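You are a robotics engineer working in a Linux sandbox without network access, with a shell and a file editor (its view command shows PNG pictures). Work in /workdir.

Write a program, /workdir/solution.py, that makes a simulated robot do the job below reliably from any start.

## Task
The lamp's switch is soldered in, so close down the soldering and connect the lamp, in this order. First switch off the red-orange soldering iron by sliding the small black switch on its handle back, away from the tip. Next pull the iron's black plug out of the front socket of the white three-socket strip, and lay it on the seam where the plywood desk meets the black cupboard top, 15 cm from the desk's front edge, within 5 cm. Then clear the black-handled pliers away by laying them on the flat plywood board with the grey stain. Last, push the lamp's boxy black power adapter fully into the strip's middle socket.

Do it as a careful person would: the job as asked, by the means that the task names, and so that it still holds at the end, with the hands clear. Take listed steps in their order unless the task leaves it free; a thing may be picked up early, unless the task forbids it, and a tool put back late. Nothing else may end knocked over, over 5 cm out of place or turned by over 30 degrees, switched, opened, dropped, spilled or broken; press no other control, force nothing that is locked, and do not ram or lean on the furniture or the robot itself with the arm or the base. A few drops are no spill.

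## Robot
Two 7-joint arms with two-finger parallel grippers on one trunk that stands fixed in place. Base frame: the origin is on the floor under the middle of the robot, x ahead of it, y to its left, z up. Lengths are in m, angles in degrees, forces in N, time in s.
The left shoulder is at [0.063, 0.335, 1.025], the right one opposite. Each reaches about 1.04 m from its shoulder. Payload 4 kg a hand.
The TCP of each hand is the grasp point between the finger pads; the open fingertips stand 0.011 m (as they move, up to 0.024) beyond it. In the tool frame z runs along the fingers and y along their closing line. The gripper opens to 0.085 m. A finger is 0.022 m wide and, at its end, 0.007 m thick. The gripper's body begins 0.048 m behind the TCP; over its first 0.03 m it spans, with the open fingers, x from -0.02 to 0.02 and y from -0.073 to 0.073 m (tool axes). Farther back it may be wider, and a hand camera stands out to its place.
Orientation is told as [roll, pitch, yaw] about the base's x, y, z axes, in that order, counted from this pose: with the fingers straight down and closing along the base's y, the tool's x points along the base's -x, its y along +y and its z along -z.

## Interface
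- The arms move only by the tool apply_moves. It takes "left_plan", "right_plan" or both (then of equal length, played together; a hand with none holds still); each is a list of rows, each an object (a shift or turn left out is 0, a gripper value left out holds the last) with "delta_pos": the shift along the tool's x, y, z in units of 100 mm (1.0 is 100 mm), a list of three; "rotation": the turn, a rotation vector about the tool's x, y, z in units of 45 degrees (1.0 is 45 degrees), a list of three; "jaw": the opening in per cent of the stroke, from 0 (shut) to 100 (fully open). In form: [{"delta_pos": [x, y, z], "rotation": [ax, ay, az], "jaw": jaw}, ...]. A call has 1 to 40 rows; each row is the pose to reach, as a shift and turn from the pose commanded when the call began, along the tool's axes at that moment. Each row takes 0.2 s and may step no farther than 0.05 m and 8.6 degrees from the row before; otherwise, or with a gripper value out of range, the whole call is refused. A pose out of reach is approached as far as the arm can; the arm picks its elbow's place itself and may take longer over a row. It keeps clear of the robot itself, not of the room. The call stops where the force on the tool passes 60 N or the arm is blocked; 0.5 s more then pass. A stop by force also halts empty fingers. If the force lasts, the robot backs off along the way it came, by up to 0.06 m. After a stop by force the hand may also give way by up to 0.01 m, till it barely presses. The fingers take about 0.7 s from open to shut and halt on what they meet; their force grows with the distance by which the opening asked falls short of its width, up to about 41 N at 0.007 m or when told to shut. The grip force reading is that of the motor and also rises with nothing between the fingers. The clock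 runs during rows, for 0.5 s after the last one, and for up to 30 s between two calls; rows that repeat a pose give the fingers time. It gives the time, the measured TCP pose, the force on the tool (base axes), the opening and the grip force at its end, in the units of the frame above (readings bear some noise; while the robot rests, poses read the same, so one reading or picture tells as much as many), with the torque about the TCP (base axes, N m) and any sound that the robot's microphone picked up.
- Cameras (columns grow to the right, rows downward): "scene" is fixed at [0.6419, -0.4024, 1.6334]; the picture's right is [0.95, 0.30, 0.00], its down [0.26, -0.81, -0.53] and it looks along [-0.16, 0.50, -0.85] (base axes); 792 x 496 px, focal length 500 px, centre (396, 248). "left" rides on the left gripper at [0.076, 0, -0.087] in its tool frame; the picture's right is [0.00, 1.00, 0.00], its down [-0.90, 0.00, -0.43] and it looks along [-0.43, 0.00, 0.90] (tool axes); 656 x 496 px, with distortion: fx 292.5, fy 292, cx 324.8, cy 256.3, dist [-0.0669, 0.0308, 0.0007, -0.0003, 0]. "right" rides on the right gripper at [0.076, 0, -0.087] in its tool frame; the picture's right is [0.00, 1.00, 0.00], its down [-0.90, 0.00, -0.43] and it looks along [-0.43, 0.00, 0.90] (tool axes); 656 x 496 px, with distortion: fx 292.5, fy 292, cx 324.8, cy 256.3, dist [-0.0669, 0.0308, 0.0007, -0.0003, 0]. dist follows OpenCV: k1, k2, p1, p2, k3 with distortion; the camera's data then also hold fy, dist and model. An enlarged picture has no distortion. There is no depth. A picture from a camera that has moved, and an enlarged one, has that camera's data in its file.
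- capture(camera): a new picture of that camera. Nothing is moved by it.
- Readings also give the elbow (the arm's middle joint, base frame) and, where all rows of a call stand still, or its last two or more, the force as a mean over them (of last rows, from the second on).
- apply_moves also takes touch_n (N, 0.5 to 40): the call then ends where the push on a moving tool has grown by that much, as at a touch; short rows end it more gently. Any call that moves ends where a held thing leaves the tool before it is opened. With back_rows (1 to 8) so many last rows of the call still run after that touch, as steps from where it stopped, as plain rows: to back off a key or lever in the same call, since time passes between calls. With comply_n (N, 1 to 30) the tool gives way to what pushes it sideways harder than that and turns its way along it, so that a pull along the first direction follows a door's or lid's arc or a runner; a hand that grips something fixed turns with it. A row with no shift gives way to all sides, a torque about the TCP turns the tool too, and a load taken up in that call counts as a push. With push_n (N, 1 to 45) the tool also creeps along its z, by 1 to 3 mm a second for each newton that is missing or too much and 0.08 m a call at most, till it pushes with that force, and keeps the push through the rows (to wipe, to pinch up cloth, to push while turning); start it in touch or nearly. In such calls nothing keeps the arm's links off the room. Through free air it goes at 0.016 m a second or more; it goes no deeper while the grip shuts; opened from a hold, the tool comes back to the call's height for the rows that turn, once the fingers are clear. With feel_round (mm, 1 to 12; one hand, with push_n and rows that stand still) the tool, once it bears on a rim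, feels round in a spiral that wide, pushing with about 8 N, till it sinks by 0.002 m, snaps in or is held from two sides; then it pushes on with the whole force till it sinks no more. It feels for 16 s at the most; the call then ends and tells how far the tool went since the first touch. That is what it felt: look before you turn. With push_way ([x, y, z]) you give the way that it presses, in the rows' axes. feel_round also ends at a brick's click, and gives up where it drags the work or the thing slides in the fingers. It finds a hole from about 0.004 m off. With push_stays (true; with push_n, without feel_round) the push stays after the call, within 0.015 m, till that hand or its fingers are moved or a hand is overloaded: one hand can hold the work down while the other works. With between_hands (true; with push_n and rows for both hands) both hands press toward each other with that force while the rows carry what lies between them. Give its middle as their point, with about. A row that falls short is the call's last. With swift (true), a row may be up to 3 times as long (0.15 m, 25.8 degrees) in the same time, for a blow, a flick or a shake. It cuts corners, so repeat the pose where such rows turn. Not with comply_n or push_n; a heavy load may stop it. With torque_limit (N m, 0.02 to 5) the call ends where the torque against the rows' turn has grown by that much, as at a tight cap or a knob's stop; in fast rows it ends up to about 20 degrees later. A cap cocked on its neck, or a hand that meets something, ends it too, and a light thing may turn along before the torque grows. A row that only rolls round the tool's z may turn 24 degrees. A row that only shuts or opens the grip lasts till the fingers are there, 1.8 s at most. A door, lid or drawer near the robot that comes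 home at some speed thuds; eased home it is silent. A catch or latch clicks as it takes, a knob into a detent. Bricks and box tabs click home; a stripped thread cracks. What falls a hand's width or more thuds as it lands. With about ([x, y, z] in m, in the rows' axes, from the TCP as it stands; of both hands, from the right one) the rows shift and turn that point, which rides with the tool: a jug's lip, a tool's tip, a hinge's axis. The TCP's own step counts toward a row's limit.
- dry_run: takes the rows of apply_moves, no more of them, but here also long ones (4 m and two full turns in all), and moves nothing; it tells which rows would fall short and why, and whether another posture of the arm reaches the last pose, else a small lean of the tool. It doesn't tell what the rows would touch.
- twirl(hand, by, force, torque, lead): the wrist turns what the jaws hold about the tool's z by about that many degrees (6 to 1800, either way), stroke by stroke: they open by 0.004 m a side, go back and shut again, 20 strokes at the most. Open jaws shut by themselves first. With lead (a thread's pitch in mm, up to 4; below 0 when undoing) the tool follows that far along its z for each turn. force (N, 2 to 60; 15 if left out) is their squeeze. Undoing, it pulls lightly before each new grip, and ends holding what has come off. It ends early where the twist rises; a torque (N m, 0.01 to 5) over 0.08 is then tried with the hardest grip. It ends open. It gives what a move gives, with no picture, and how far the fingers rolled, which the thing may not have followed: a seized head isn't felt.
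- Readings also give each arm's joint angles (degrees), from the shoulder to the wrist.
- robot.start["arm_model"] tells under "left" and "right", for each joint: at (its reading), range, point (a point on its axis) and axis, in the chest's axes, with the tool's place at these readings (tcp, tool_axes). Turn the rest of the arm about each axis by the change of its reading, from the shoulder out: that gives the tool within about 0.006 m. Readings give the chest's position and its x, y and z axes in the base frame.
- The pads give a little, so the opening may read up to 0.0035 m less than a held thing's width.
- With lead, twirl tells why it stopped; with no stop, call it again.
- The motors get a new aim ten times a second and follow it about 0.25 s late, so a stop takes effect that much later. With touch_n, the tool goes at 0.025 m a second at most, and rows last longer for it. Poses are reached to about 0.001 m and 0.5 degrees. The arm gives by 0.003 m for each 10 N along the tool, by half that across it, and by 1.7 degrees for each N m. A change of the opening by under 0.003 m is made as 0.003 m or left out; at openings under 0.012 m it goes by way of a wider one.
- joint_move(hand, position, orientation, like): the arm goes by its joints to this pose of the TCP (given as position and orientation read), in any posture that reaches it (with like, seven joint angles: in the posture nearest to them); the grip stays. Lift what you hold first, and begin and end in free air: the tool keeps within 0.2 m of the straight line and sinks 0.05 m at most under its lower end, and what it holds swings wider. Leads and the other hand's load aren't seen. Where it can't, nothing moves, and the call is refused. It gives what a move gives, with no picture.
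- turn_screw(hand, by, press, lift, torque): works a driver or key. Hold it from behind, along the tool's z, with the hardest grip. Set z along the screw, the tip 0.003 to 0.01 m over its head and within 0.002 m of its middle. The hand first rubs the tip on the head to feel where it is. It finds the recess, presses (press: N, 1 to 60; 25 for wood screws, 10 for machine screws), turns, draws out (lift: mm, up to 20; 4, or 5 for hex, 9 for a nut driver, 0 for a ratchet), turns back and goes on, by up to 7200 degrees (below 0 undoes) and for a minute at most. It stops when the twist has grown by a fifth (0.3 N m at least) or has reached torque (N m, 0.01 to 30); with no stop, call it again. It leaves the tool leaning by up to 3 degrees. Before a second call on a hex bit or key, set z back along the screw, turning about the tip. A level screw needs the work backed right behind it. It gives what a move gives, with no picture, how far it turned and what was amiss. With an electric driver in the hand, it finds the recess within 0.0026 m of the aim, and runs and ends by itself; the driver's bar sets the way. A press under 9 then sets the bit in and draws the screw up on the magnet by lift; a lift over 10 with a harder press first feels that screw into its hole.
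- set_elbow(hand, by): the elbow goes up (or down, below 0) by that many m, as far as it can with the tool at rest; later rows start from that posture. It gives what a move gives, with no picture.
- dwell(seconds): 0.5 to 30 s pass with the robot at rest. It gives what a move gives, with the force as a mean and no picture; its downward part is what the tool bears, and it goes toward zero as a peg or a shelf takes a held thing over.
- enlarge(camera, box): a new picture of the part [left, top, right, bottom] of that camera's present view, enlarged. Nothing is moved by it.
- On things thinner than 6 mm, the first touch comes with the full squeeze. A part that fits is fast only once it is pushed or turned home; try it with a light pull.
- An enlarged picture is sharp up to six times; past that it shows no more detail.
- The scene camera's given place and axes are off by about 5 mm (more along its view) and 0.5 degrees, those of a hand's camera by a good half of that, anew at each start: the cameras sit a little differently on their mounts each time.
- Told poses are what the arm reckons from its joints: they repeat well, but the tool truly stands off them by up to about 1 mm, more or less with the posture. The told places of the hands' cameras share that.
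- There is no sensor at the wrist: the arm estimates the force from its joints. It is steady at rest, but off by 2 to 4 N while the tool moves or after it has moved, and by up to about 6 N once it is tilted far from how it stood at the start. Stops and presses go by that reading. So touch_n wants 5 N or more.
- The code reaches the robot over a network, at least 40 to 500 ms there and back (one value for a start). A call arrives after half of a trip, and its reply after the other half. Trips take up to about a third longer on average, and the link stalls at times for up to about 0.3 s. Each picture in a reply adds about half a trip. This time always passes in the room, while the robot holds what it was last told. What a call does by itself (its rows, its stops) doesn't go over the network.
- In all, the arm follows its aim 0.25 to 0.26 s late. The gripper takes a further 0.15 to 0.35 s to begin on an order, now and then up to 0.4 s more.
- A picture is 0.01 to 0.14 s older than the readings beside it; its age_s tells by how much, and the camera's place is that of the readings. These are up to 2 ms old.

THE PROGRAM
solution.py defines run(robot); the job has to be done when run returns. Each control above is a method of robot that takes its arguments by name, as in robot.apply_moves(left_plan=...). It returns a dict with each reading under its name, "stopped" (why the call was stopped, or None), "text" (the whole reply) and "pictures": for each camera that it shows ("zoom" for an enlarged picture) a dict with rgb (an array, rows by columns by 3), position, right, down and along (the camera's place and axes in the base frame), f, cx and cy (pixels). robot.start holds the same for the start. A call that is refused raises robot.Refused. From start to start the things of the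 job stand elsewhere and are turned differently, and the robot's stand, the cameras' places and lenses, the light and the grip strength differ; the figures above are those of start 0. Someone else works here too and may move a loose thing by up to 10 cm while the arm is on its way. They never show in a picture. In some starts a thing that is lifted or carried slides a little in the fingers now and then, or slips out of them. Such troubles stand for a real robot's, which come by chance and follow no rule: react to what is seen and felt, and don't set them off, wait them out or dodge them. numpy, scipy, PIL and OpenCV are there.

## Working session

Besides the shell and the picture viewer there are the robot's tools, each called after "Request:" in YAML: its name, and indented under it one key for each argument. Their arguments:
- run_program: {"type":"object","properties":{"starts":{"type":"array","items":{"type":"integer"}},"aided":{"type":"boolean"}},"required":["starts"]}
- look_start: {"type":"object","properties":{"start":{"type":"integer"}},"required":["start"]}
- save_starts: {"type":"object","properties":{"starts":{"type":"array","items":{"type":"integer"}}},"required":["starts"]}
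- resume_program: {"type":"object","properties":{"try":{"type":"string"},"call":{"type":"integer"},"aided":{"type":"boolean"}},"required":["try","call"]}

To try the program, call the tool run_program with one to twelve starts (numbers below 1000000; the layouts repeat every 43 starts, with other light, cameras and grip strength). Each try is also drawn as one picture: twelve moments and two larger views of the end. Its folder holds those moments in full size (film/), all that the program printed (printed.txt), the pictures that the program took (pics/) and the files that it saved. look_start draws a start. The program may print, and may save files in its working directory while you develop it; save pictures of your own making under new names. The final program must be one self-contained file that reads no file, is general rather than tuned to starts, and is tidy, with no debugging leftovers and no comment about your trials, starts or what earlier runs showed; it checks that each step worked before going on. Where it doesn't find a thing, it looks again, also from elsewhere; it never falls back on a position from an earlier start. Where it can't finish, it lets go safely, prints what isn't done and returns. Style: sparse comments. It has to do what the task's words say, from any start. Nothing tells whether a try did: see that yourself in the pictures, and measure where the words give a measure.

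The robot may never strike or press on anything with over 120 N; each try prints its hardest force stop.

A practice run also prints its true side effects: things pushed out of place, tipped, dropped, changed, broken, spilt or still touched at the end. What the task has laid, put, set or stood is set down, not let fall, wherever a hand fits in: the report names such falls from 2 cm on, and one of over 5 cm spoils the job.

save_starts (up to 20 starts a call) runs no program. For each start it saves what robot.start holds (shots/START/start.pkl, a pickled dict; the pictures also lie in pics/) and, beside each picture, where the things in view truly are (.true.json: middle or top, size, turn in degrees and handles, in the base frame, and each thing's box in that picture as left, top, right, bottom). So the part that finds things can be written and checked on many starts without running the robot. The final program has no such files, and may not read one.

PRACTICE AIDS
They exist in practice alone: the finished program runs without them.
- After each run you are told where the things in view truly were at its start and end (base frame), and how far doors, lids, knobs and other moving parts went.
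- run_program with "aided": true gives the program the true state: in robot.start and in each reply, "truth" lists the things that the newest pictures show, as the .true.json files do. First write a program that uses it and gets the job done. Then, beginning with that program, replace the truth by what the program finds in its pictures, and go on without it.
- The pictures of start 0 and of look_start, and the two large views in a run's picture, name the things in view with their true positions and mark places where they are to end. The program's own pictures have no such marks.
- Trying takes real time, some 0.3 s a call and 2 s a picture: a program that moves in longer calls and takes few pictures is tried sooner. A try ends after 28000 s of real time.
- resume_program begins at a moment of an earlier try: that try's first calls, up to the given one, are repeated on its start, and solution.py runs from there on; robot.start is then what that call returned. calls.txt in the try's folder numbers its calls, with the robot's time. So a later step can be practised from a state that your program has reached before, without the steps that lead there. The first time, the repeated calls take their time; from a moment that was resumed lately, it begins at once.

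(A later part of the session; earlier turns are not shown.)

```bash
cd /workdir && ls && cat dev/final.py && wc -l src/* && cat src/a_core.py
```

```text
dev
pics
runs
shots
solution.py
src
start0
import re,ast
s=''.join(open(f'/workdir/src/{n}.py').read() for n in ('a_core','b_find','c_arm','d_job'))
out=[]; skip=None
for l in s.split('\n'):
    ind=len(l)-len(l.lstrip())
    if skip is not None and l.strip() and ind>skip: continue
    skip=None
    if l.lstrip().startswith(('_log(','_TAG[')): continue
    if l.lstrip().startswith('if DROP'): skip=ind; continue
    out.append(l)
s='\n'.join(out).replace(', spread=spread, value=value)',', spread=spread)')
ast.parse(s); assert not re.search(r'_log|_TAG|DROP|pickle',s)
open('/workdir/solution.py','w').write(s)
for i,l in enumerate(s.split('\n'),1):
    if len(l)>120: print(i,len(l),l.strip()[:60])
names=set(re.findall(r'(?m)^\s*def (\w+)',s))|set(re.findall(r'\b[A-Z][A-Z_]{2,}\b',s))
print('unused:',[n for n in names if len(re.findall(r'\b'+n+r'\b',s))<2], 'lines',s.count('\n'))
  236 src/a_core.py
  303 src/b_find.py
  219 src/c_arm.py
  387 src/d_job.py
 1145 total
"""Switch off and unplug the soldering iron, clear the pliers away, plug in the lamp."""
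from contextlib import suppress
from types import SimpleNamespace

import cv2
import numpy as np
from scipy import ndimage, optimize
from scipy.spatial.transform import Rotation

UP = np.array([0.0, 0.0, 1.0])
TOOL_AT_ZERO = np.diag([-1.0, 1.0, -1.0])
CAMERA_PLACE = np.array([0.076, 0.0, -0.087])
CAMERA_AXES = np.array([[0.0, -0.9028, -0.4301], [1.0, 0.0, 0.0], [0.0, -0.4301, 0.9028]])
FINGER_SLOPE = 0.115  # image slope (down over along) from which the fingers hide the view
STROKE = 0.085
ARM_SPAN, WRIST_TO_TCP = 0.72, 0.31
TUCKED = np.array([1.0, 0.0, 2.0, 0.0, -0.7, 0.0, 0.7])  # joint degrees for each degree of an elbow's swing
WIDE_ELBOW = (48, 62)  # keeps a hand that leans far from flipping its wrist, which would swing the elbow to the wall
REACHED_AREA = ([0.25, -0.7], [1.1, 0.7])

SLIDER_HEIGHT = 0.036
SLIDER_OFF = 0.028  # from the black collar to the middle of a slider that has gone back
STRIP_HEIGHT, SOCKET_PITCH = 0.030, 0.090
BOARD_SIZE = np.array([0.22, 0.15, 0.018])
SEAM_DISTANCE = 0.15
ADAPTER_SIZE = np.array([0.040, 0.062, 0.030])  # along the row of pins, across it, along the pins
PIN_SPACING, PIN_LENGTH = 0.019, 0.018
PIN_POINTS = np.array([[side * PIN_SPACING / 2, 0, -out] for side in (-1, 1) for out in (0.006, 0.009, 0.012, 0.015)])
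SOCKET_MARKS = np.array([[PIN_SPACING / 2, 0, 0], [-PIN_SPACING / 2, 0, 0], [0, 0.031, 0], [0, -0.031, 0]])
PLUG_SIZE = np.array([0.036, 0.040, 0.024])  # along the row of pins, along the cord, along the pins
PLUG_STANCES = ((0.028, 0), (0.037, 0), (0.045, 0), (0.055, 0), (0.0195, 60), (0.0195, -60))  # height, roll
ADAPTER_STANCES = [(0.018 + lift, 0) for lift in (0, 0.012, 0.024, 0.04)] + [(0.024 + lift, roll) for lift in (0, 0.014, 0.029) for roll in (50, 90, 130)]
ROUNDING = 0.005
BOX_CORNERS = np.array([[x, y, z] for x in (-1, 1) for y in (-1, 1) for z in (-1, 1)])
CIRCLE = np.array([[np.cos(a), np.sin(a)] for a in np.radians(range(0, 360, 20))])


class Failed(Exception):
    """The job can't go on."""


class Missed(Exception):
    """This attempt at a step went wrong; another may work."""


# ---------------------------------------------------------------- geometry

def unit(v):
    return np.asarray(v, float) / np.linalg.norm(v)


def level(angle):
    return np.array([np.cos(np.radians(angle)), np.sin(np.radians(angle)), 0.0])


def bearing(v):
    return float(np.degrees(np.arctan2(v[1], v[0])))


def wrap(angle, period=360.0):
    return (angle + period / 2) % period - period / 2


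def at_height(p, z):
    return np.array([p[0], p[1], z])


def flat_distance(a, b):
    return float(np.hypot(a[0] - b[0], a[1] - b[1]))


def turn(rotvec):
    return Rotation.from_rotvec(rotvec, degrees=True).as_matrix()


def turn_between(a, b):
    return Rotation.from_matrix(a.T @ b).as_rotvec(degrees=True)


def climb(score, start, steps):
    """The nearest maximum of a score, and its value; a step of 0 keeps that parameter as it is."""
    basis = np.diag(steps)[np.flatnonzero(steps)]
    simplex = np.r_[[np.zeros(len(basis))], np.eye(len(basis))]
    best = optimize.minimize(lambda p: -score(start + p @ basis), simplex[0], method="Nelder-Mead",
                             options={"initial_simplex": simplex, "xatol": 0.03, "fatol": 1e-3})
    return start + best.x @ basis, -best.fun


def tool_axes(heading, lean=0.0):
    """Camera on the side `heading`; the fingers lean toward that side (below 0: away from it)."""
    s, c = np.sin(np.radians(lean)), np.cos(np.radians(lean))
    x, z = level(heading) * c + UP * s, level(heading) * s - UP * c
    return np.column_stack([x, np.cross(z, x), z])


def tip_length(opening):
    return float(np.interp(opening, [0, 0.03, 0.045, 0.061, STROKE], [0.024, 0.0236, 0.0218, 0.0186, 0.011]))


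def lowest_corner(axes, opening):
    """From the TCP to the middle of the fingertips' lowest edge."""
    side = 0.0 if abs(axes[2, 0]) < 0.02 else -np.sign(axes[2, 0])
    return axes @ [0.011 * side, 0.0, tip_length(opening)]


def viewpoint(target, distance, axes):
    """TCP place that puts the target in the middle of the picture's unhidden part."""
    ray = axes @ CAMERA_AXES @ unit([0.0, -0.31, 1.0])
    return target - distance * ray - axes @ CAMERA_PLACE


# ---------------------------------------------------------------- pictures

class View:
    """A picture with its camera; `mount` corrects the told place of a hand camera."""

    def __init__(self, picture, mount=None):
        self.rgb = np.ascontiguousarray(picture["rgb"])
        self.grey = cv2.cvtColor(self.rgb, cv2.COLOR_RGB2GRAY).astype(np.float32)
        self.light = cv2.GaussianBlur(np.log(self.grey + 12), (0, 0), 1.5)
        told = np.column_stack([picture[k] for k in ("right", "down", "along")])
        self.axes = self.told_axes = Rotation.from_matrix(told).as_matrix()
        self.place = self.told_place = np.array(picture["position"], float)
        self.on_hand = mount is not None
        if self.on_hand:
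            self.place = self.place + self.axes @ mount[:3]
            self.axes = self.axes @ turn(mount[3:])
        self.focal = np.array([picture["f"], picture.get("fy", picture["f"])], float)
        self.centre = np.array([picture["cx"], picture["cy"]], float)
        self.dist = np.array(picture.get("dist", np.zeros(5)), float)

    def slopes(self, points):
        local = (np.asarray(points, float) - self.place) @ self.axes
        return local[..., :2] / np.maximum(local[..., 2:], 1e-4)

    def project(self, points):
        x, y = np.moveaxis(np.clip(self.slopes(points), -1.6, 1.6), -1, 0)
        k1, k2, p1, p2, k3 = self.dist
        r = x * x + y * y
        gain = 1 + r * (k1 + r * (k2 + r * k3))
        bent = [x * gain + 2 * p1 * x * y + p2 * (r + 2 * x * x), y * gain + 2 * p2 * x * y + p1 * (r + 2 * y * y)]
        return np.stack(bent, -1) * self.focal + self.centre - 0.5

    def scale(self, point):
        return self.focal[0] / np.linalg.norm(point - self.place)

    def sample(self, image, pixels):
        pixels = pixels.astype(np.float32)
        return cv2.remap(image, pixels[..., 0], pixels[..., 1], cv2.INTER_LINEAR, borderMode=cv2.BORDER_REPLICATE)

    def inside(self, pixels):
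        return np.all((pixels >= 2) & (pixels <= np.array(self.grey.shape[::-1]) - 3), -1)

    def plan(self, z, finest):
        """All that the view shows of the plane at height z within the arms' reach."""
        height, width = self.grey.shape
        slopes = (np.array([[0, 0], [width, 0], [0, height], [width, height]]) - self.centre) / self.focal
        if self.on_hand:
            slopes[:, 1] = np.minimum(slopes[:, 1], FINGER_SLOPE)
        rays = np.c_[slopes, np.ones(4)] @ self.axes.T
        corners = self.place + rays * (self.place[2] - z) / np.maximum(-rays[:, 2:], 0.05)
        low, high = np.clip([corners.min(0)[:2], corners.max(0)[:2]], *REACHED_AREA)
        size = np.maximum(high - low, 0.05)
        return Plan(self, at_height((low + high) / 2, z), size, max(finest, np.sqrt(size.prod()) / 600))

    def shift_to_height(self, point, z):
        """The point on the same line of sight at another height."""
        ray = point - self.place
        return self.place + ray * (z - self.place[2]) / ray[2]


class Plan:
    """A view redrawn from above on a level plane; columns run along `angle`, rows to the left of it."""

    def __init__(self, view, middle, size, step, angle=0.0):
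        self.view, self.step = view, step
        self.basis = np.array([level(angle), level(angle + 90)])
        count = np.round(np.broadcast_to(size, 2) / step).astype(int)
        self.corner = np.asarray(middle, float) - (count - 1) / 2 * step @ self.basis
        self.points = self.world(np.stack(np.meshgrid(*map(np.arange, count)), -1))
        pixels = view.project(self.points)
        self.seen = view.inside(pixels)
        if view.on_hand:
            self.seen &= view.slopes(self.points)[..., 1] < FINGER_SLOPE
        shrink = step * view.scale(middle)
        source = view.rgb.astype(np.float32)
        if shrink > 1.3:
            source = cv2.GaussianBlur(source, (0, 0), 0.4 * shrink)
        self.rgb = view.sample(source, pixels)
        self.grey = self.rgb.mean(2)
        red, green, blue = np.moveaxis(self.rgb + 8, -1, 0)
        self.red, self.warm = (red - green) / (red + green), (red - blue) / (red + blue)

    def world(self, pixels):
        return self.corner + np.asarray(pixels, float) * self.step @ self.basis

    def pixel(self, points):
        return (np.asarray(points, float) - self.corner) @ self.basis.T / self.step

    def at(self, image, points):
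        columns, rows = np.moveaxis(self.pixel(points), -1, 0)
        return ndimage.map_coordinates(image, [rows, columns], order=1, output=float)

    def blur(self, image, sigma):
        return cv2.GaussianBlur(image.astype(np.float32), (0, 0), sigma / self.step)

    def morph(self, image, operation, width):
        n = int(width / self.step) // 2 * 2 + 1
        kernel = cv2.getStructuringElement(cv2.MORPH_ELLIPSE, (n, n))
        if image.dtype == bool:
            return cv2.morphologyEx(image.astype(np.uint8), operation, kernel) > 0
        return cv2.morphologyEx(image, operation, kernel)

    def blobs(self, mask, least_area):
        """Connected parts of a mask, each with its smallest enclosing rectangle."""
        count, labels, stats, middles = cv2.connectedComponentsWithStats(mask.astype(np.uint8))
        found = []
        for i in range(1, count):
            area = stats[i, cv2.CC_STAT_AREA] * self.step ** 2
            if area < least_area:
                continue
            part = labels == i
            corners = self.world(cv2.boxPoints(cv2.minAreaRect(cv2.findNonZero(part.astype(np.uint8)))))
            short, long = sorted([corners[1] - corners[0], corners[2] - corners[1]], key=np.linalg.norm)
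            found.append(SimpleNamespace(
                mask=part, area=area, centroid=self.world(middles[i]), middle=corners.mean(0), angle=bearing(long),
                length=np.linalg.norm(long) + self.step, width=np.linalg.norm(short) + self.step))
        return found

    def boxes(self, masks, length, width, slack):
        """The blobs in these masks that are full rectangles of about this size, the best first."""
        def misfit(b):
            return max(abs(b.length - length), abs(b.width - width)) / slack + 3 * (1 - b.area / b.length / b.width)

        blobs = [b for mask in masks for b in self.blobs(ndimage.binary_fill_holes(mask), 0.6 * length * width)]
        return sorted((b for b in blobs if misfit(b) < 1.5), key=misfit)
```

```bash
cd /workdir && cat src/b_find.py
```

```text
# ---------------------------------------------------------------- finding things

def desk_height(first, second):
    """The level plane on which two views from different places agree best."""
    middle = (first.place + second.place) / 2

    def agreement(z):
        plans = [Plan(view, at_height(middle, z) + [0.04, 0, 0], (0.3, 0.6), 0.002) for view in (first, second)]
        a, b = (np.log(plan.grey + 10) - plan.blur(np.log(plan.grey + 10), 0.006) for plan in plans)
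        ab, aa, bb = (plans[0].blur(product, 0.01) for product in (a * b, a * a + 2e-4, b * b + 2e-4))
        return np.sum((np.maximum(ab, 0) ** 2 / (aa * bb))[plans[0].seen & plans[1].seen])

    rough = max(np.arange(0.55, 0.95, 0.006), key=agreement)
    return float(max(rough + np.arange(-0.005, 0.0055, 0.001), key=agreement))


def find_iron(view, desk):
    plan = view.plan(desk + 0.018, 0.0005)
    handles = [b for b in plan.blobs(plan.morph((plan.red > 0.27) & plan.seen, cv2.MORPH_CLOSE, 0.012), 0.002)
               if 0.09 < b.length < 0.155 and 0.024 < b.width < 0.044]
    if not handles:
        return None
    handle = max(handles, key=lambda b: b.area)
    rows, columns = np.nonzero(handle.mask)
    angle = np.degrees(np.angle(np.sum((columns - columns.mean() + 1j * (rows - rows.mean())) ** 2))) / 2
    top = Plan(view, at_height(handle.middle, desk + SLIDER_HEIGHT - 0.002), (0.17, 0.06), 0.0004, angle)
    red = top.blur(top.red, 0.0005) > 0.62 * np.percentile(top.red, 90)
    inner = top.morph(ndimage.binary_fill_holes(top.morph(red, cv2.MORPH_CLOSE, 0.013)), cv2.MORPH_ERODE, 0.002)
    for spot in top.blobs(top.morph(inner & ~red, cv2.MORPH_OPEN, 0.005), 4e-5):
        offset = (spot.middle - handle.middle) @ level(angle)
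        if abs(offset) > 0.01 and spot.length < 0.017:
            back = -np.sign(offset) * level(angle)
            ahead = np.arange(0.012, 0.045, 0.0002)
            lines = spot.middle - ahead[:, None, None] * back + np.outer([-0.004, 0.004], level(angle + 90))
            neck = top.at(top.rgb[..., 0], lines).mean(1)
            collar = np.argmax(neck < 0.6 * neck[:25].mean())
            if 0.018 < ahead[collar] < 0.036:
                return SimpleNamespace(place=handle.middle, back=back, slider=spot.middle, set_back=ahead[collar])
    return None


def find_strip(view, desk):
    plan = view.plan(desk + STRIP_HEIGHT, 0.001)
    blue = plan.rgb[..., 2] * plan.seen
    masks = (plan.morph(plan.morph(blue > share * np.percentile(blue, 98), cv2.MORPH_OPEN, 0.011), cv2.MORPH_CLOSE, 0.03)
             for share in (0.45, 0.55, 0.65, 0.75))
    for b in plan.boxes(masks, 3 * SOCKET_PITCH, 0.095, 0.03):
        on, beside = (b.middle + np.array([[x, y, 0] for x in np.linspace(-length, length, 8) for y in (-width, width)])
                      @ turn(UP * b.angle).T for length, width in ((0.12, 0.03), (0.1, 0.075)))
        white = blue > 0.7 * np.median(blue[b.mask])
        if plan.at(white, on).mean() > 0.7 and plan.at(plan.seen & ~white, beside).mean() > 0.8:
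            return SimpleNamespace(place=b.middle, along=level(wrap(b.angle, 180)))
    return None


def socket_marks(view, socket):
    """Where a free socket's two holes and two screws appear on the plane of its face."""
    plan = Plan(view, socket.place, (0.08, 0.12), 0.00025, bearing(socket.along))
    grey = plan.blur(plan.grey, 0.0003)
    dark = 1 - grey / np.maximum(plan.morph(grey, cv2.MORPH_CLOSE, 0.01), 1)
    marks, soft = SOCKET_MARKS[:, :2] @ plan.basis, plan.blur(dark, 0.0015)
    middles = plan.points[np.linalg.norm(plan.points - socket.place, axis=-1) < 0.022][::3]
    fits = np.min([plan.at(soft, middles + mark) for mark in marks], 0)
    if fits.max() < 0.07:
        return None
    found = []
    for mark, share in zip(middles[fits.argmax()] + marks, (0.35, 0.35, 0.6, 0.6)):
        for _ in range(3):
            near = np.linalg.norm(plan.points - mark, axis=-1) < 0.004
            mark = plan.points[near & (dark > share * dark[near].max())].mean(0)
        found.append(mark)
    return np.array(found)


def fit_socket(sightings, socket):
    """The socket's pose and the camera's true seat on the hand that explain all sightings best."""
    def residuals(p):
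        marks = socket.place + p[6:9] + SOCKET_MARKS @ turn(UP * p[9]).T
        terms = [p[:3] / 0.003, p[3:6] / 0.35, p[6:9] / 0.02]
        for view, seen in sightings:
            local = ((marks - view.told_place) @ view.told_axes - p[:3]) @ turn(p[3:6])
            miss = local[:, :2] - view.slopes(seen) * local[:, 2:]
            terms += [miss.mean(0) / 0.0005, (miss - miss.mean(0)).ravel() / 0.00015]
        return np.concatenate(terms)

    p = optimize.least_squares(residuals, np.r_[np.zeros(9), bearing(socket.along)], loss="soft_l1",
                               x_scale=[0.003] * 3 + [0.3] * 3 + [0.003] * 3 + [1]).x
    return SimpleNamespace(place=socket.place + p[6:9], along=level(p[9])), p[:6]


def find_board(view, desk):
    plan = view.plan(desk + BOARD_SIZE[2], 0.001)
    wood = (plan.warm > 0.6 * np.percentile(plan.warm[plan.seen], 80)) & plan.seen
    light = plan.morph(plan.rgb[..., 0] * wood, cv2.MORPH_OPEN, 0.008)
    levels = np.percentile(light, 99) * np.arange(0.6, 0.96, 0.04)
    for b in plan.boxes((plan.morph(light > t, cv2.MORPH_OPEN, 0.02) for t in levels), *BOARD_SIZE[:2], 0.02):
        if np.percentile(plan.warm[b.mask], 4) < 0.9 * np.median(plan.warm[b.mask]):
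            return SimpleNamespace(place=b.middle, angle=b.angle)
    return None


def pliers_half(side):
    """Points on one handle with its jaw, and points beside them; x runs from the pivot along the shut jaws."""
    spine = np.array([[-0.036, 0.0134], [-0.097, 0.0256], [-0.120, 0.021]])
    x = np.linspace(-0.123, -0.034, 14)
    handle = np.c_[x, np.interp(-x, -spine[:, 0], spine[:, 1])]
    on = np.r_[handle + [0, 0.003], handle - [0, 0.003], [[0, 0], [0, 0], [0.012, -0.003], [0.024, -0.003]]]
    off = np.r_[handle + [0, 0.016], handle[:10] - [0, 0.016], [[-0.133, 0.018]] * 3, [[0.03, -0.016], [0, 0.019]]]
    return [np.c_[points * [1, side], np.zeros(len(points))] for points in (on, off)]


def find_pliers(view, desk):
    plan = view.plan(desk + 0.007, 0.0015)
    woody = plan.rgb[..., 0] - plan.rgb[..., 2]
    around = plan.morph(plan.blur(woody, 0.002), cv2.MORPH_CLOSE, 0.05)
    foreign = plan.blur(np.clip(1 - woody / np.maximum(around, 25), 0, 1) * plan.seen, 0.0015)
    halves = {side: pliers_half(side) for side in (1, -1)}

    def score(x, y, heading, spread):
        total = 0.0
        for side, (on, off) in halves.items():
            axes = turn(UP * (heading - side * spread / 2))
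            total += np.diff([plan.at(foreign, [x, y, 0] + p @ axes.T).mean() for p in (off, on)])[0]
        return total / 2

    coarse, radius, maps = cv2.resize(foreign, None, fx=0.5, fy=0.5, interpolation=cv2.INTER_AREA), 48, {}
    for side, points in halves.items():
        kernels = np.zeros((72, 2 * radius + 1, 2 * radius + 1), np.float32)
        for k, kernel in enumerate(kernels):
            for sign, p in zip((1, -1), points):
                columns, rows, _ = np.round(p @ turn(UP * 5 * k).T / (2 * plan.step) + radius).astype(int).T
                np.add.at(kernel, (rows, columns), sign / len(p))
        maps[side] = np.array([cv2.filter2D(coarse, -1, k, borderType=cv2.BORDER_CONSTANT) for k in kernels])
    pairs = [np.minimum(maps[1], np.roll(maps[-1], -gap, 0)) for gap in range(10)]
    gap = int(np.argmax([pair.max() for pair in pairs]))
    k, row, column = np.unravel_index(pairs[gap].argmax(), pairs[gap].shape)
    guess = np.r_[plan.world(2 * np.array([column, row]) + 0.5)[:2], 5 * k + 2.5 * gap, 5 * gap]
    best, value = climb(lambda p: score(*p), guess, [0.003, 0.003, 2, 3])
    if value < 0.58:
        return None
    pivot, heading, spread = at_height(best, desk), best[2], max(best[3], 0.0)
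    return SimpleNamespace(place=pivot - 0.036 * level(heading), pivot=pivot, heading=heading, spread=spread, value=value)


def find_seam(view, desk):
    """The place on the seam at the asked distance from the desk's front edge."""
    plan = view.plan(desk, 0.002)
    wood = (plan.warm > 0.72 * np.percentile(plan.warm[plan.seen], 85)) & plan.seen
    black = (plan.grey < 0.5 * np.median(plan.grey[wood])) & ~wood & plan.seen
    areas = [plan.blobs(plan.morph(plan.morph(mask, cv2.MORPH_CLOSE, 0.014), cv2.MORPH_OPEN, 0.04), 0.015)
             for mask in (wood, black)]
    if not all(areas):
        return None
    wood, black = (max(blobs, key=lambda b: b.area).mask for blobs in areas)
    gap = ndimage.distance_transform_edt(~black) * plan.step
    edge = wood & ~ndimage.binary_erosion(wood) & (gap < 0.12)
    if edge.sum() * plan.step < 0.15:
        return None
    border, point = plan.points[edge], np.median(plan.points[edge], 0)
    along = level(min(np.arange(-45, 45, 0.5), key=lambda a: np.minimum(abs((border - point) @ level(a + 90)), 0.005).sum()))
    across = np.cross(UP, along) * np.sign((plan.points[black].mean(0) - point) @ np.cross(UP, along))
    inside = plan.points[wood] - point
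    corner = point + along * np.percentile(inside[inside @ across > -0.15] @ along, 0.5)
    if np.mean(abs((border - point) @ across) < 0.004) < 0.35 or not plan.at(plan.seen, [corner - 0.025 * along])[0]:
        return None
    return SimpleNamespace(place=corner + SEAM_DISTANCE * along + across * gap[edge].min() / 2, across=across)


def dark_boxes(plan, length, width, slack):
    """Matt black things, on wood or on the still darker cupboard top."""
    smooth = ndimage.median_filter(plan.grey, int(0.005 / plan.step) // 2 * 2 + 1)
    neutral = (plan.blur(plan.warm, 0.002) < 0.2) & plan.seen
    masks = (plan.morph(neutral & (smooth > t) & (smooth < 2 * t), cv2.MORPH_OPEN, 0.016)
             for t in np.geomspace(16, 70, 12))
    return plan.boxes(masks, length, width, slack)


def box_axes(yaw, roll, pitch=0.0):
    """Axes of a plug or adapter: x along its row of pins, y along its cord, z away from its pins."""
    return Rotation.from_euler("ZXY", [yaw, pitch, roll], degrees=True).as_matrix()


def outline_strength(views, places, axes, size, reach):
    """How clearly the views show the outline of a rounded box at each of these places, which lie close together."""
    middle, steps = np.mean(places, 0), []
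    for view in views:
        scale = view.scale(middle)
        corners = view.project(middle + (BOX_CORNERS * (size / 2 - ROUNDING)) @ axes.T) - view.project(middle)
        hull = cv2.convexHull(np.float32(corners[:, None] + ROUNDING * scale * CIRCLE).reshape(-1, 2))[:, 0]
        hull = np.r_[hull, hull[:1]]
        run = np.r_[0, np.cumsum(np.hypot(*np.diff(hull, axis=0).T))]
        rim = np.array([np.interp(np.arange(64) / 64 * run[-1], run, c) for c in hull.T])
        normal = (np.roll(rim, 1, 1) - np.roll(rim, -1, 1))[::-1].T * [1, -1] / (run[-1] / 32)
        band = (rim.T + np.linspace(-reach, reach, 6)[:, None, None] * scale * normal).reshape(-1, 2)
        sides = view.sample(view.light, view.project(places)[:, None] + band).reshape(-1, 2, 3, 64).mean(2)
        steps.append(abs(ndimage.uniform_filter1d(sides[:, 0] - sides[:, 1], 5, mode="wrap")))
    return np.mean(steps / np.add(steps, 0.12), (0, 2))


def pin_gleams(view, near):
    """How strongly each pixel belongs to something bright that is about as thick as a pin."""
    def disc(width):
        return cv2.getStructuringElement(cv2.MORPH_ELLIPSE, (int(width) // 2 * 2 + 1,) * 2)

    mm = 0.001 * view.scale(near)
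    blue = cv2.morphologyEx(np.log(view.rgb[..., 2] + np.float32(20)), cv2.MORPH_OPEN, disc(1.8 * mm))
    gleams = np.minimum(cv2.morphologyEx(blue, cv2.MORPH_TOPHAT, disc(max(9 * mm, 13))), 0.8)
    return cv2.GaussianBlur(cv2.dilate(gleams, disc(3 * mm)), (0, 0), mm)


def pin_evidence(view, gleams, place, axes, size):
    """Above 0 if the box's pins show where they should, below 0 if they don't, and 0 if the box hides them."""
    pins = PIN_POINTS - UP * size[2] / 2
    sight = np.outer(np.arange(0, 0.06, 0.003), unit((view.place - place) @ axes))
    hidden = np.all(abs(pins[:, None] + sight) < size / 2, -1).any(-1)
    return np.mean(~hidden * (view.sample(gleams, view.project(place + pins @ axes.T)[None])[0] - 0.25))


def box_guesses(views, near, size, stances, yaws):
    """The likeliest poses (x, y, z, yaw, roll, pitch) of a box around a place; stances are heights with rolls."""
    def best_in(places, roll):
        values = np.array([outline_strength(views, places, box_axes(yaw, roll), size, 0.004) for yaw in yaws])
        turned, placed = np.unravel_index(values.argmax(), values.shape)
        return np.r_[places[placed], yaws[turned], roll, 0], values.max()

    tile = np.array([[x, y, 0] for x in range(-4, 5) for y in range(-4, 5)]) * 0.003
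    guesses = [best_in(near + tile + [0.027 * x, 0.027 * y, height], roll)
               for x in range(-3, 4) for y in range(-3, 4) for height, roll in stances]
    return [pose for pose, _ in sorted(guesses, key=lambda guess: -guess[1])[:3 * len(stances)]]


def fit_box(views, pose, size, free, reach, gleams=()):
    """The nearest pose that fits the outline, and the pins if gleams are given; and how well it does."""
    def score(p):
        axes = box_axes(*p[3:])
        pins = sum(pin_evidence(*sight, p[:3], axes, size) for sight in zip(views, gleams))
        return outline_strength(views, [p[:3]], axes, size, reach)[0] + 0.4 * pins / len(views)

    return climb(score, pose, np.array([0.6, 0.6, 1, 2000, 2500, 2000]) * reach * free)


def best_box(fits, clear):
    pose, value = max(fits, key=lambda fit: fit[1])
    _log('NOTE box', round(value, 3), pose[:3].round(4).tolist(), wrap(pose[3:]).round().tolist(), 'rank', int(np.argmax([f[1] > value - 0.02 for f in fits])), [(float(round(v, 2)), p[:3].round(3).tolist(), wrap(p[3:]).round().tolist()) for p, v in sorted(fits, key=lambda f: -f[1]) if box_axes(*p[3:])[:, 2] @ box_axes(*pose[3:])[:, 2] < 0.9 or flat_distance(p, pose) > 0.012][:1])
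    return SimpleNamespace(place=pose[:3], yaw=pose[3], roll=pose[4], pitch=pose[5], clarity=value / clear)


def find_plug(views, near, yaw):
    """The plug around a place on the desk, upright or rolled over, turned about as `yaw` tells."""
    gleams, fits = [pin_gleams(view, near) for view in views], []
    for pose in box_guesses(views, near, PLUG_SIZE, PLUG_STANCES, yaw + np.arange(-32, 33, 16)):
        free = [1, 1, 0, 1, 0, 0] if pose[4] else [1, 1, 1, 1, 0, 1]
        pose, _ = fit_box(views, pose, PLUG_SIZE, free, 0.004)
        fits.append(fit_box(views, pose, PLUG_SIZE, free, 0.0013, gleams))
    return best_box(fits, 0.6)


def find_tumbled_adapter(views, near, yaw):
    """The adapter around a place on the desk, in whatever pose; its yaw is told within a right angle of `yaw`."""
    gleams, fits = [pin_gleams(view, near) for view in views], []
    for guess in box_guesses(views, near, ADAPTER_SIZE, ADAPTER_STANCES, yaw + np.arange(-75, 91, 15)):
        pose, _ = max((fit_box(views, guess + [0, 0, 0, 0, 0, pitch], ADAPTER_SIZE, 1, 0.004) for pitch in (-28, 0, 28)),
                      key=lambda fit: fit[1])
        fits += [fit_box(views, pose + [0, 0, 0, 0, flip, 0], ADAPTER_SIZE, 1, 0.0015, gleams) for flip in (0, 180)]
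    return best_box(fits, 0.66)


def adapter_stands_in(view, socket):
    plan = Plan(view, socket.place + UP * (ADAPTER_SIZE[2] + 0.003), (0.07, 0.076), 0.0005, bearing(socket.along))
    dark = plan.morph(plan.grey < 0.5 * np.percentile(plan.grey, 80), cv2.MORPH_CLOSE, 0.006)
    return any(flat_distance(b.middle, socket.place) < 0.005 and abs(wrap(b.angle - bearing(socket.along) - 90, 180)) < 8
               for b in plan.boxes([plan.morph(dark, cv2.MORPH_OPEN, 0.012)], ADAPTER_SIZE[1], ADAPTER_SIZE[0], 0.007))


def find_adapter(view, desk):
    """The adapter lying on its narrow side."""
    plan = view.plan(desk + ADAPTER_SIZE[0] - 0.003, 0.0006)
    for b in dark_boxes(plan, ADAPTER_SIZE[1], ADAPTER_SIZE[2], 0.012):
        place = at_height(b.middle, desk + ADAPTER_SIZE[0] / 2)
        gleams, sides = pin_gleams(view, place), [box_axes(b.angle + side, 90) for side in (90, -90)]
        rows = np.array([[pin_evidence(view, gleams, place + shift / 1000 * axes[:, 1], axes, ADAPTER_SIZE)
                          for shift in (-18, 18, -4, -2, 0, 2, 4)] for axes in sides])
        pins = rows[:, 2:].max(1) - rows[:, :2].mean(1)
        _log('NOTE pins', (float(max(pins)), float(min(pins)), bearing(sides[np.argmax(pins)][:, 2])))
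        if max(pins) > 0.45:
            return SimpleNamespace(place=place, yaw=bearing(sides[np.argmax(pins)][:, 2]))
    return None


def held_adapter_centre(view, centre, axes):
    """Where the held adapter is, near `centre`, from its two long edges against the white strip."""
    sight = unit((centre - view.place) @ axes * [1, 0, 1])
    across = np.array([sight[2], 0, -sight[0]])
    corner = np.sign(across) * (ADAPTER_SIZE / 2 - ROUNDING) + ROUNDING * across
    line = np.outer(np.linspace(-0.02, 0.02, 15), [0, 1, 0])
    inner, outer = (np.r_[line + corner + gap * across, line - corner - gap * across] for gap in (-0.0005, 0.0005))
    steps = np.arange(-0.014, 0.0141, 0.0004)
    shifts = np.array([[x, 0, z] for x in steps for z in steps])
    dark, light = (view.sample(view.light, view.project(centre + (shifts[:, None] + edge) @ axes.T)) for edge in (inner, outer))
    scores = np.tanh(light - dark).reshape(-1, 2, len(line)).mean(2).min(1)
    return centre + axes @ shifts[scores.argmax()] if scores.max() > 0.2 else None
```

```bash
cd /workdir && cat src/c_arm.py
```

```text
# ---------------------------------------------------------------- arms

class Arm:
    """One arm and its camera. `place` and `axes` follow the pose that is commanded."""

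    def __init__(self, robot, name, readings):
        self.robot, self.name, self.readings = robot, name, readings
        self.side = 1 if name == "left" else -1
        self.tuck = 30 if name == "left" else 0  # the elbow on the wall's side is kept swung inward
        self.shoulder = np.array(readings["arm_model"][name]["point"][1]) + readings["chest position"]
        self.home = np.array([0.5, 0.3 * self.side, 1.1]), tool_axes(0, 12)
        self.mount = np.zeros(6)
        self.place, self.axes = self.pose()
        self.load, self.taken_at, self.held_at, self.snapped = 0.0, None, self.place, False

    def read(self, key):
        return np.array(self.readings[f"{self.name}_{key}"], float)

    def pose(self):
        angles = Rotation.from_euler("xyz", self.read("orientation"), degrees=True)
        return self.read("position"), angles.as_matrix() @ TOOL_AT_ZERO

    def width(self):
        return float(self.read("grip_width"))

    def call(self, control, **arguments):
        reply = getattr(self.robot, control)(**arguments)
        self.readings.update(reply)
        self.snapped |= "snap" in reply["text"].partition("heard:")[2].partition("\n")[0]
        return reply

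    def reaches(self, place, axes):
        return np.linalg.norm(place - WRIST_TO_TCP * axes[:, 2] - self.shoulder) < ARM_SPAN

    def is_at(self, place, axes, slack=1.0):
        now, now_axes = self.pose()
        return (np.linalg.norm(now - place) < 0.002 * slack
                and np.linalg.norm(turn_between(now_axes, axes)) < 1.3 * slack)

    def play(self, place, axes=None, opening=None, speed=0.18, spin=38.0, rest=1, **options):
        """Commands a straight line to a pose; returns why it was stopped, or None."""
        axes = self.axes if axes is None else axes
        while True:
            shift, swing = self.axes.T @ (place - self.place), turn_between(self.axes, axes)
            needed = int(np.ceil(max(1, np.linalg.norm(shift) / speed / 0.2, np.linalg.norm(swing) / spin / 0.2)))
            count = min(needed, 40 - rest)
            shares = [i / needed for i in range(1, count + 1)] + [count / needed] * rest
            rows = [{"delta_pos": (shift * s / 0.1).tolist(), "rotation": (swing * s / 45).tolist()} for s in shares]
            if opening is not None:
                rows[0]["jaw"] = float(np.clip(100 * opening / STROKE, 0, 100))
            stopped = self.call("apply_moves", **{f"{self.name}_plan": rows}, **options)["stopped"]
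            if stopped and "row's line" in stopped and np.linalg.norm(swing) < 0.1 and shift.any():
                way = unit(place - self.place)
                self.place = self.place + way * max(way @ (self.pose()[0] - self.place), 0.0)
            elif stopped:
                self.place, self.axes = self.pose()
            else:
                self.place = self.place + self.axes @ shift * shares[-1]
                self.axes = self.axes @ turn(swing * shares[-1])
            if self.load:
                self.held_at = self.fingertip()
                if self.width() < self.load - 0.007:
                    self.load = 0.0
                    raise Missed("it slipped out of the fingers")
            if stopped or count == needed:
                return stopped

    def move(self, place, axes=None, opening=None, slack=2.5, **pace):
        """A move through free air."""
        axes = self.axes if axes is None else axes
        for turn_number in range(3):
            if turn_number == 2 and self.is_at(place, axes, 5):
                self.place, self.axes = self.pose()  # after a touch, the commanded pose is only roughly known
            stopped = self.play(place, axes, opening, **pace)
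            if self.is_at(place, axes) or stopped and "left the tool" not in stopped:
                break
        if not self.is_at(place, axes, slack):
            raise Missed(f"the {self.name} hand didn't get to its place")

    def travel(self, place, axes, opening=None, **pace):
        """Like move, but minds the arm's posture and turns the way round that the wrist allows."""
        outward = level(bearing(place - self.shoulder))
        elbow = WIDE_ELBOW if max(self.axes[:, 2] @ outward, axes[:, 2] @ outward) > 0.6 else (20, 50)
        flipped = self.read("joint angles")[5] < 0
        if (flipped or self.tuck and not self.swing_elbow(*elbow)) and not self.load:
            self.play(at_height(self.place, max(self.place[2], 1.0)))
            self.make_ready()
        now, then = (bearing(a[:, 1]) + 90 for a in (self.axes, axes))
        sweep = wrap(bearing(place - self.shoulder) - bearing(self.place - self.shoulder))
        untwisted = now + sweep + self.side * self.read("joint angles")[6]
        then = untwisted + wrap(then - untwisted)
        if abs(then - now) > 140:
            self.play(at_height((self.place + place) / 2, max(self.place[2], place[2])),
                      tool_axes((now + then) / 2, 5), opening, rest=0)
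        self.move(place, axes, opening, **pace)

    def swing_elbow(self, least, most):
        """Brings the elbow to between these angles inward of its highest place; tells whether it stands inward."""
        place, axes = self.pose()
        line = unit(place - WRIST_TO_TCP * axes[:, 2] - self.shoulder)
        up = unit(UP - line[2] * line)
        basis = np.array([up, self.side * np.cross(line, up)])
        elbow = basis @ (self.read("elbow") - self.shoulder)
        if bearing(elbow) > 2 and not least < bearing(elbow) < most:
            rise = np.linalg.norm(elbow) * np.cos(np.radians((least + most) / 2)) - elbow[0]
            with suppress(self.robot.Refused):
                self.call("set_elbow", hand=self.name, by=float(rise * up[2]))
        return bearing(basis @ (self.read("elbow") - self.shoulder)) > 2

    def trim(self, place):
        """Takes out what is left of the error after a move."""
        for _ in range(3):
            error = place - self.pose()[0]
            if np.linalg.norm(error) > 0.0005:
                self.play(self.place + error)

    def touch(self, place, force=6.0, speed=0.012):
        """Moves until it meets something, and tells whether it did. The force reading jumps, so a stop must repeat."""
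        last = None
        for _ in range(4):
            if not self.play(place, speed=speed, rest=0, touch_n=force):
                return False
            if last is not None and np.linalg.norm(self.pose()[0] - last) < 0.002:
                break
            last = self.pose()[0]
        return True

    def pull_up(self, by, most=42.0):
        """Pulls in small steps, giving way sideways; tells whether the hand has risen that far."""
        unloaded, height = self.read("force"), self.pose()[0][2] + by
        for _ in range(18):
            force = self.read("force") - unloaded
            if self.pose()[0][2] > height or -force[2] > most:
                break
            if self.play(self.place + 0.003 * UP + 0.0002 * force * [1, 1, 0]):
                break
        return self.pose()[0][2] > height

    def fingertip(self):
        place, axes = self.pose()
        return place + lowest_corner(axes, self.width())

    def grip(self, opening):
        self.load = 0.0
        for _ in range(3):
            if not self.play(self.place, opening=opening, rest=0):
                break
        return self.width()

    def close_on(self, least, most):
        width = self.grip(0.0)
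        if not least < width < most:
            raise Missed("the grip missed")
        self.load, self.taken_at = width, (self.place, self.axes)

    def let_go(self, by=0.012):
        self.grip(min(self.width() + by, STROKE))
        self.move(self.place - 0.025 * self.axes[:, 2] + 0.005 * UP, speed=0.06)
        self.move(self.place + 0.07 * UP)

    def withdraw(self):
        """Puts back what the hand still holds and takes the hand out of the way."""
        if self.load:
            place, axes = self.taken_at
            if flat_distance(place, self.place) > 0.01:
                self.play(self.place + 0.02 * UP, speed=0.05)
                self.play(at_height(place, max(self.place[2], place[2] + 0.05)), axes, speed=0.1)
            self.touch(place - 0.005 * UP, 6, 0.02)
            self.grip(min(self.width() + 0.016, STROKE))
        self.play(self.place - 0.02 * self.axes[:, 2] + 0.01 * UP, speed=0.05)
        self.play(at_height(self.place, max(self.place[2], min(self.place[2] + 0.1, 1.1))))
        self.place, self.axes = self.pose()
        self.park()

    def make_ready(self):
        """Goes home by the joints, elbow up, without the upper arm leaning outward on the way."""
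        (place, axes), (swivel, lean) = self.home, self.read("joint angles")[:2]
        if lean < 0 and swivel > 10:
            self.call("set_elbow", hand=self.name, by=0.2)
            self.place, self.axes = self.pose()
            self.play(at_height(self.shoulder + 0.34 * unit(self.place - self.shoulder), place[2]))
        facing = bearing(place - self.shoulder)
        like = np.array([-self.side * facing, 25, 0, 85, 0, 75, self.side * facing]) + self.tuck * TUCKED
        if lean < 0 and swivel <= 10 and self.tuck:
            like[:3] = like[0] - 180, -like[1], like[2] - 180
        angles = Rotation.from_matrix(axes @ TOOL_AT_ZERO).as_euler("xyz", degrees=True)
        self.call("joint_move", hand=self.name, position=place.tolist(), orientation=angles.tolist(), like=like.tolist())
        self.place, self.axes = self.pose()
        self.move(place, axes, STROKE)

    def park(self):
        if not self.is_at(*self.home, 3):
            self.travel(*self.home, STROKE)

    def look_at(self, target, distance=0.3, heading=0.0, tilt=0, lean=0):
        """Points the camera at the target from straight above, or as steeply as the arm reaches."""
        for tilt in range(tilt, 61, 4):
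            axes = turn(tilt * level(bearing(target - self.shoulder) - 90)) @ tool_axes(heading, 8 + lean)
            if self.reaches(viewpoint(target, distance, axes), axes):
                break
        self.travel(viewpoint(target, distance, axes), axes, STROKE, slack=15)

    def picture(self):
        return View(self.call("capture", camera=self.name)["pictures"][self.name], self.mount)

    def zoom(self, target, radius):
        """An enlarged picture of everything within `radius` of the target."""
        place, axes = self.pose()
        local = (target - place - axes @ CAMERA_PLACE) @ axes @ CAMERA_AXES
        lens = self.readings["lenses"][self.name]
        half = max(lens["f"] * radius / local[2], 42) * np.array([1.32, 1.0])
        middle = lens["f"] * local[:2] / local[2] + [lens["cx"], lens["cy"]]
        size = np.array(lens["rgb"].shape[1::-1])
        half = np.minimum(half, size / 2)
        middle = np.clip(middle, half, size - half)
        box = [int(v) for v in np.r_[middle - half, middle + half]]
        return View(self.call("enlarge", camera=self.name, box=box)["pictures"]["zoom"], self.mount)
```

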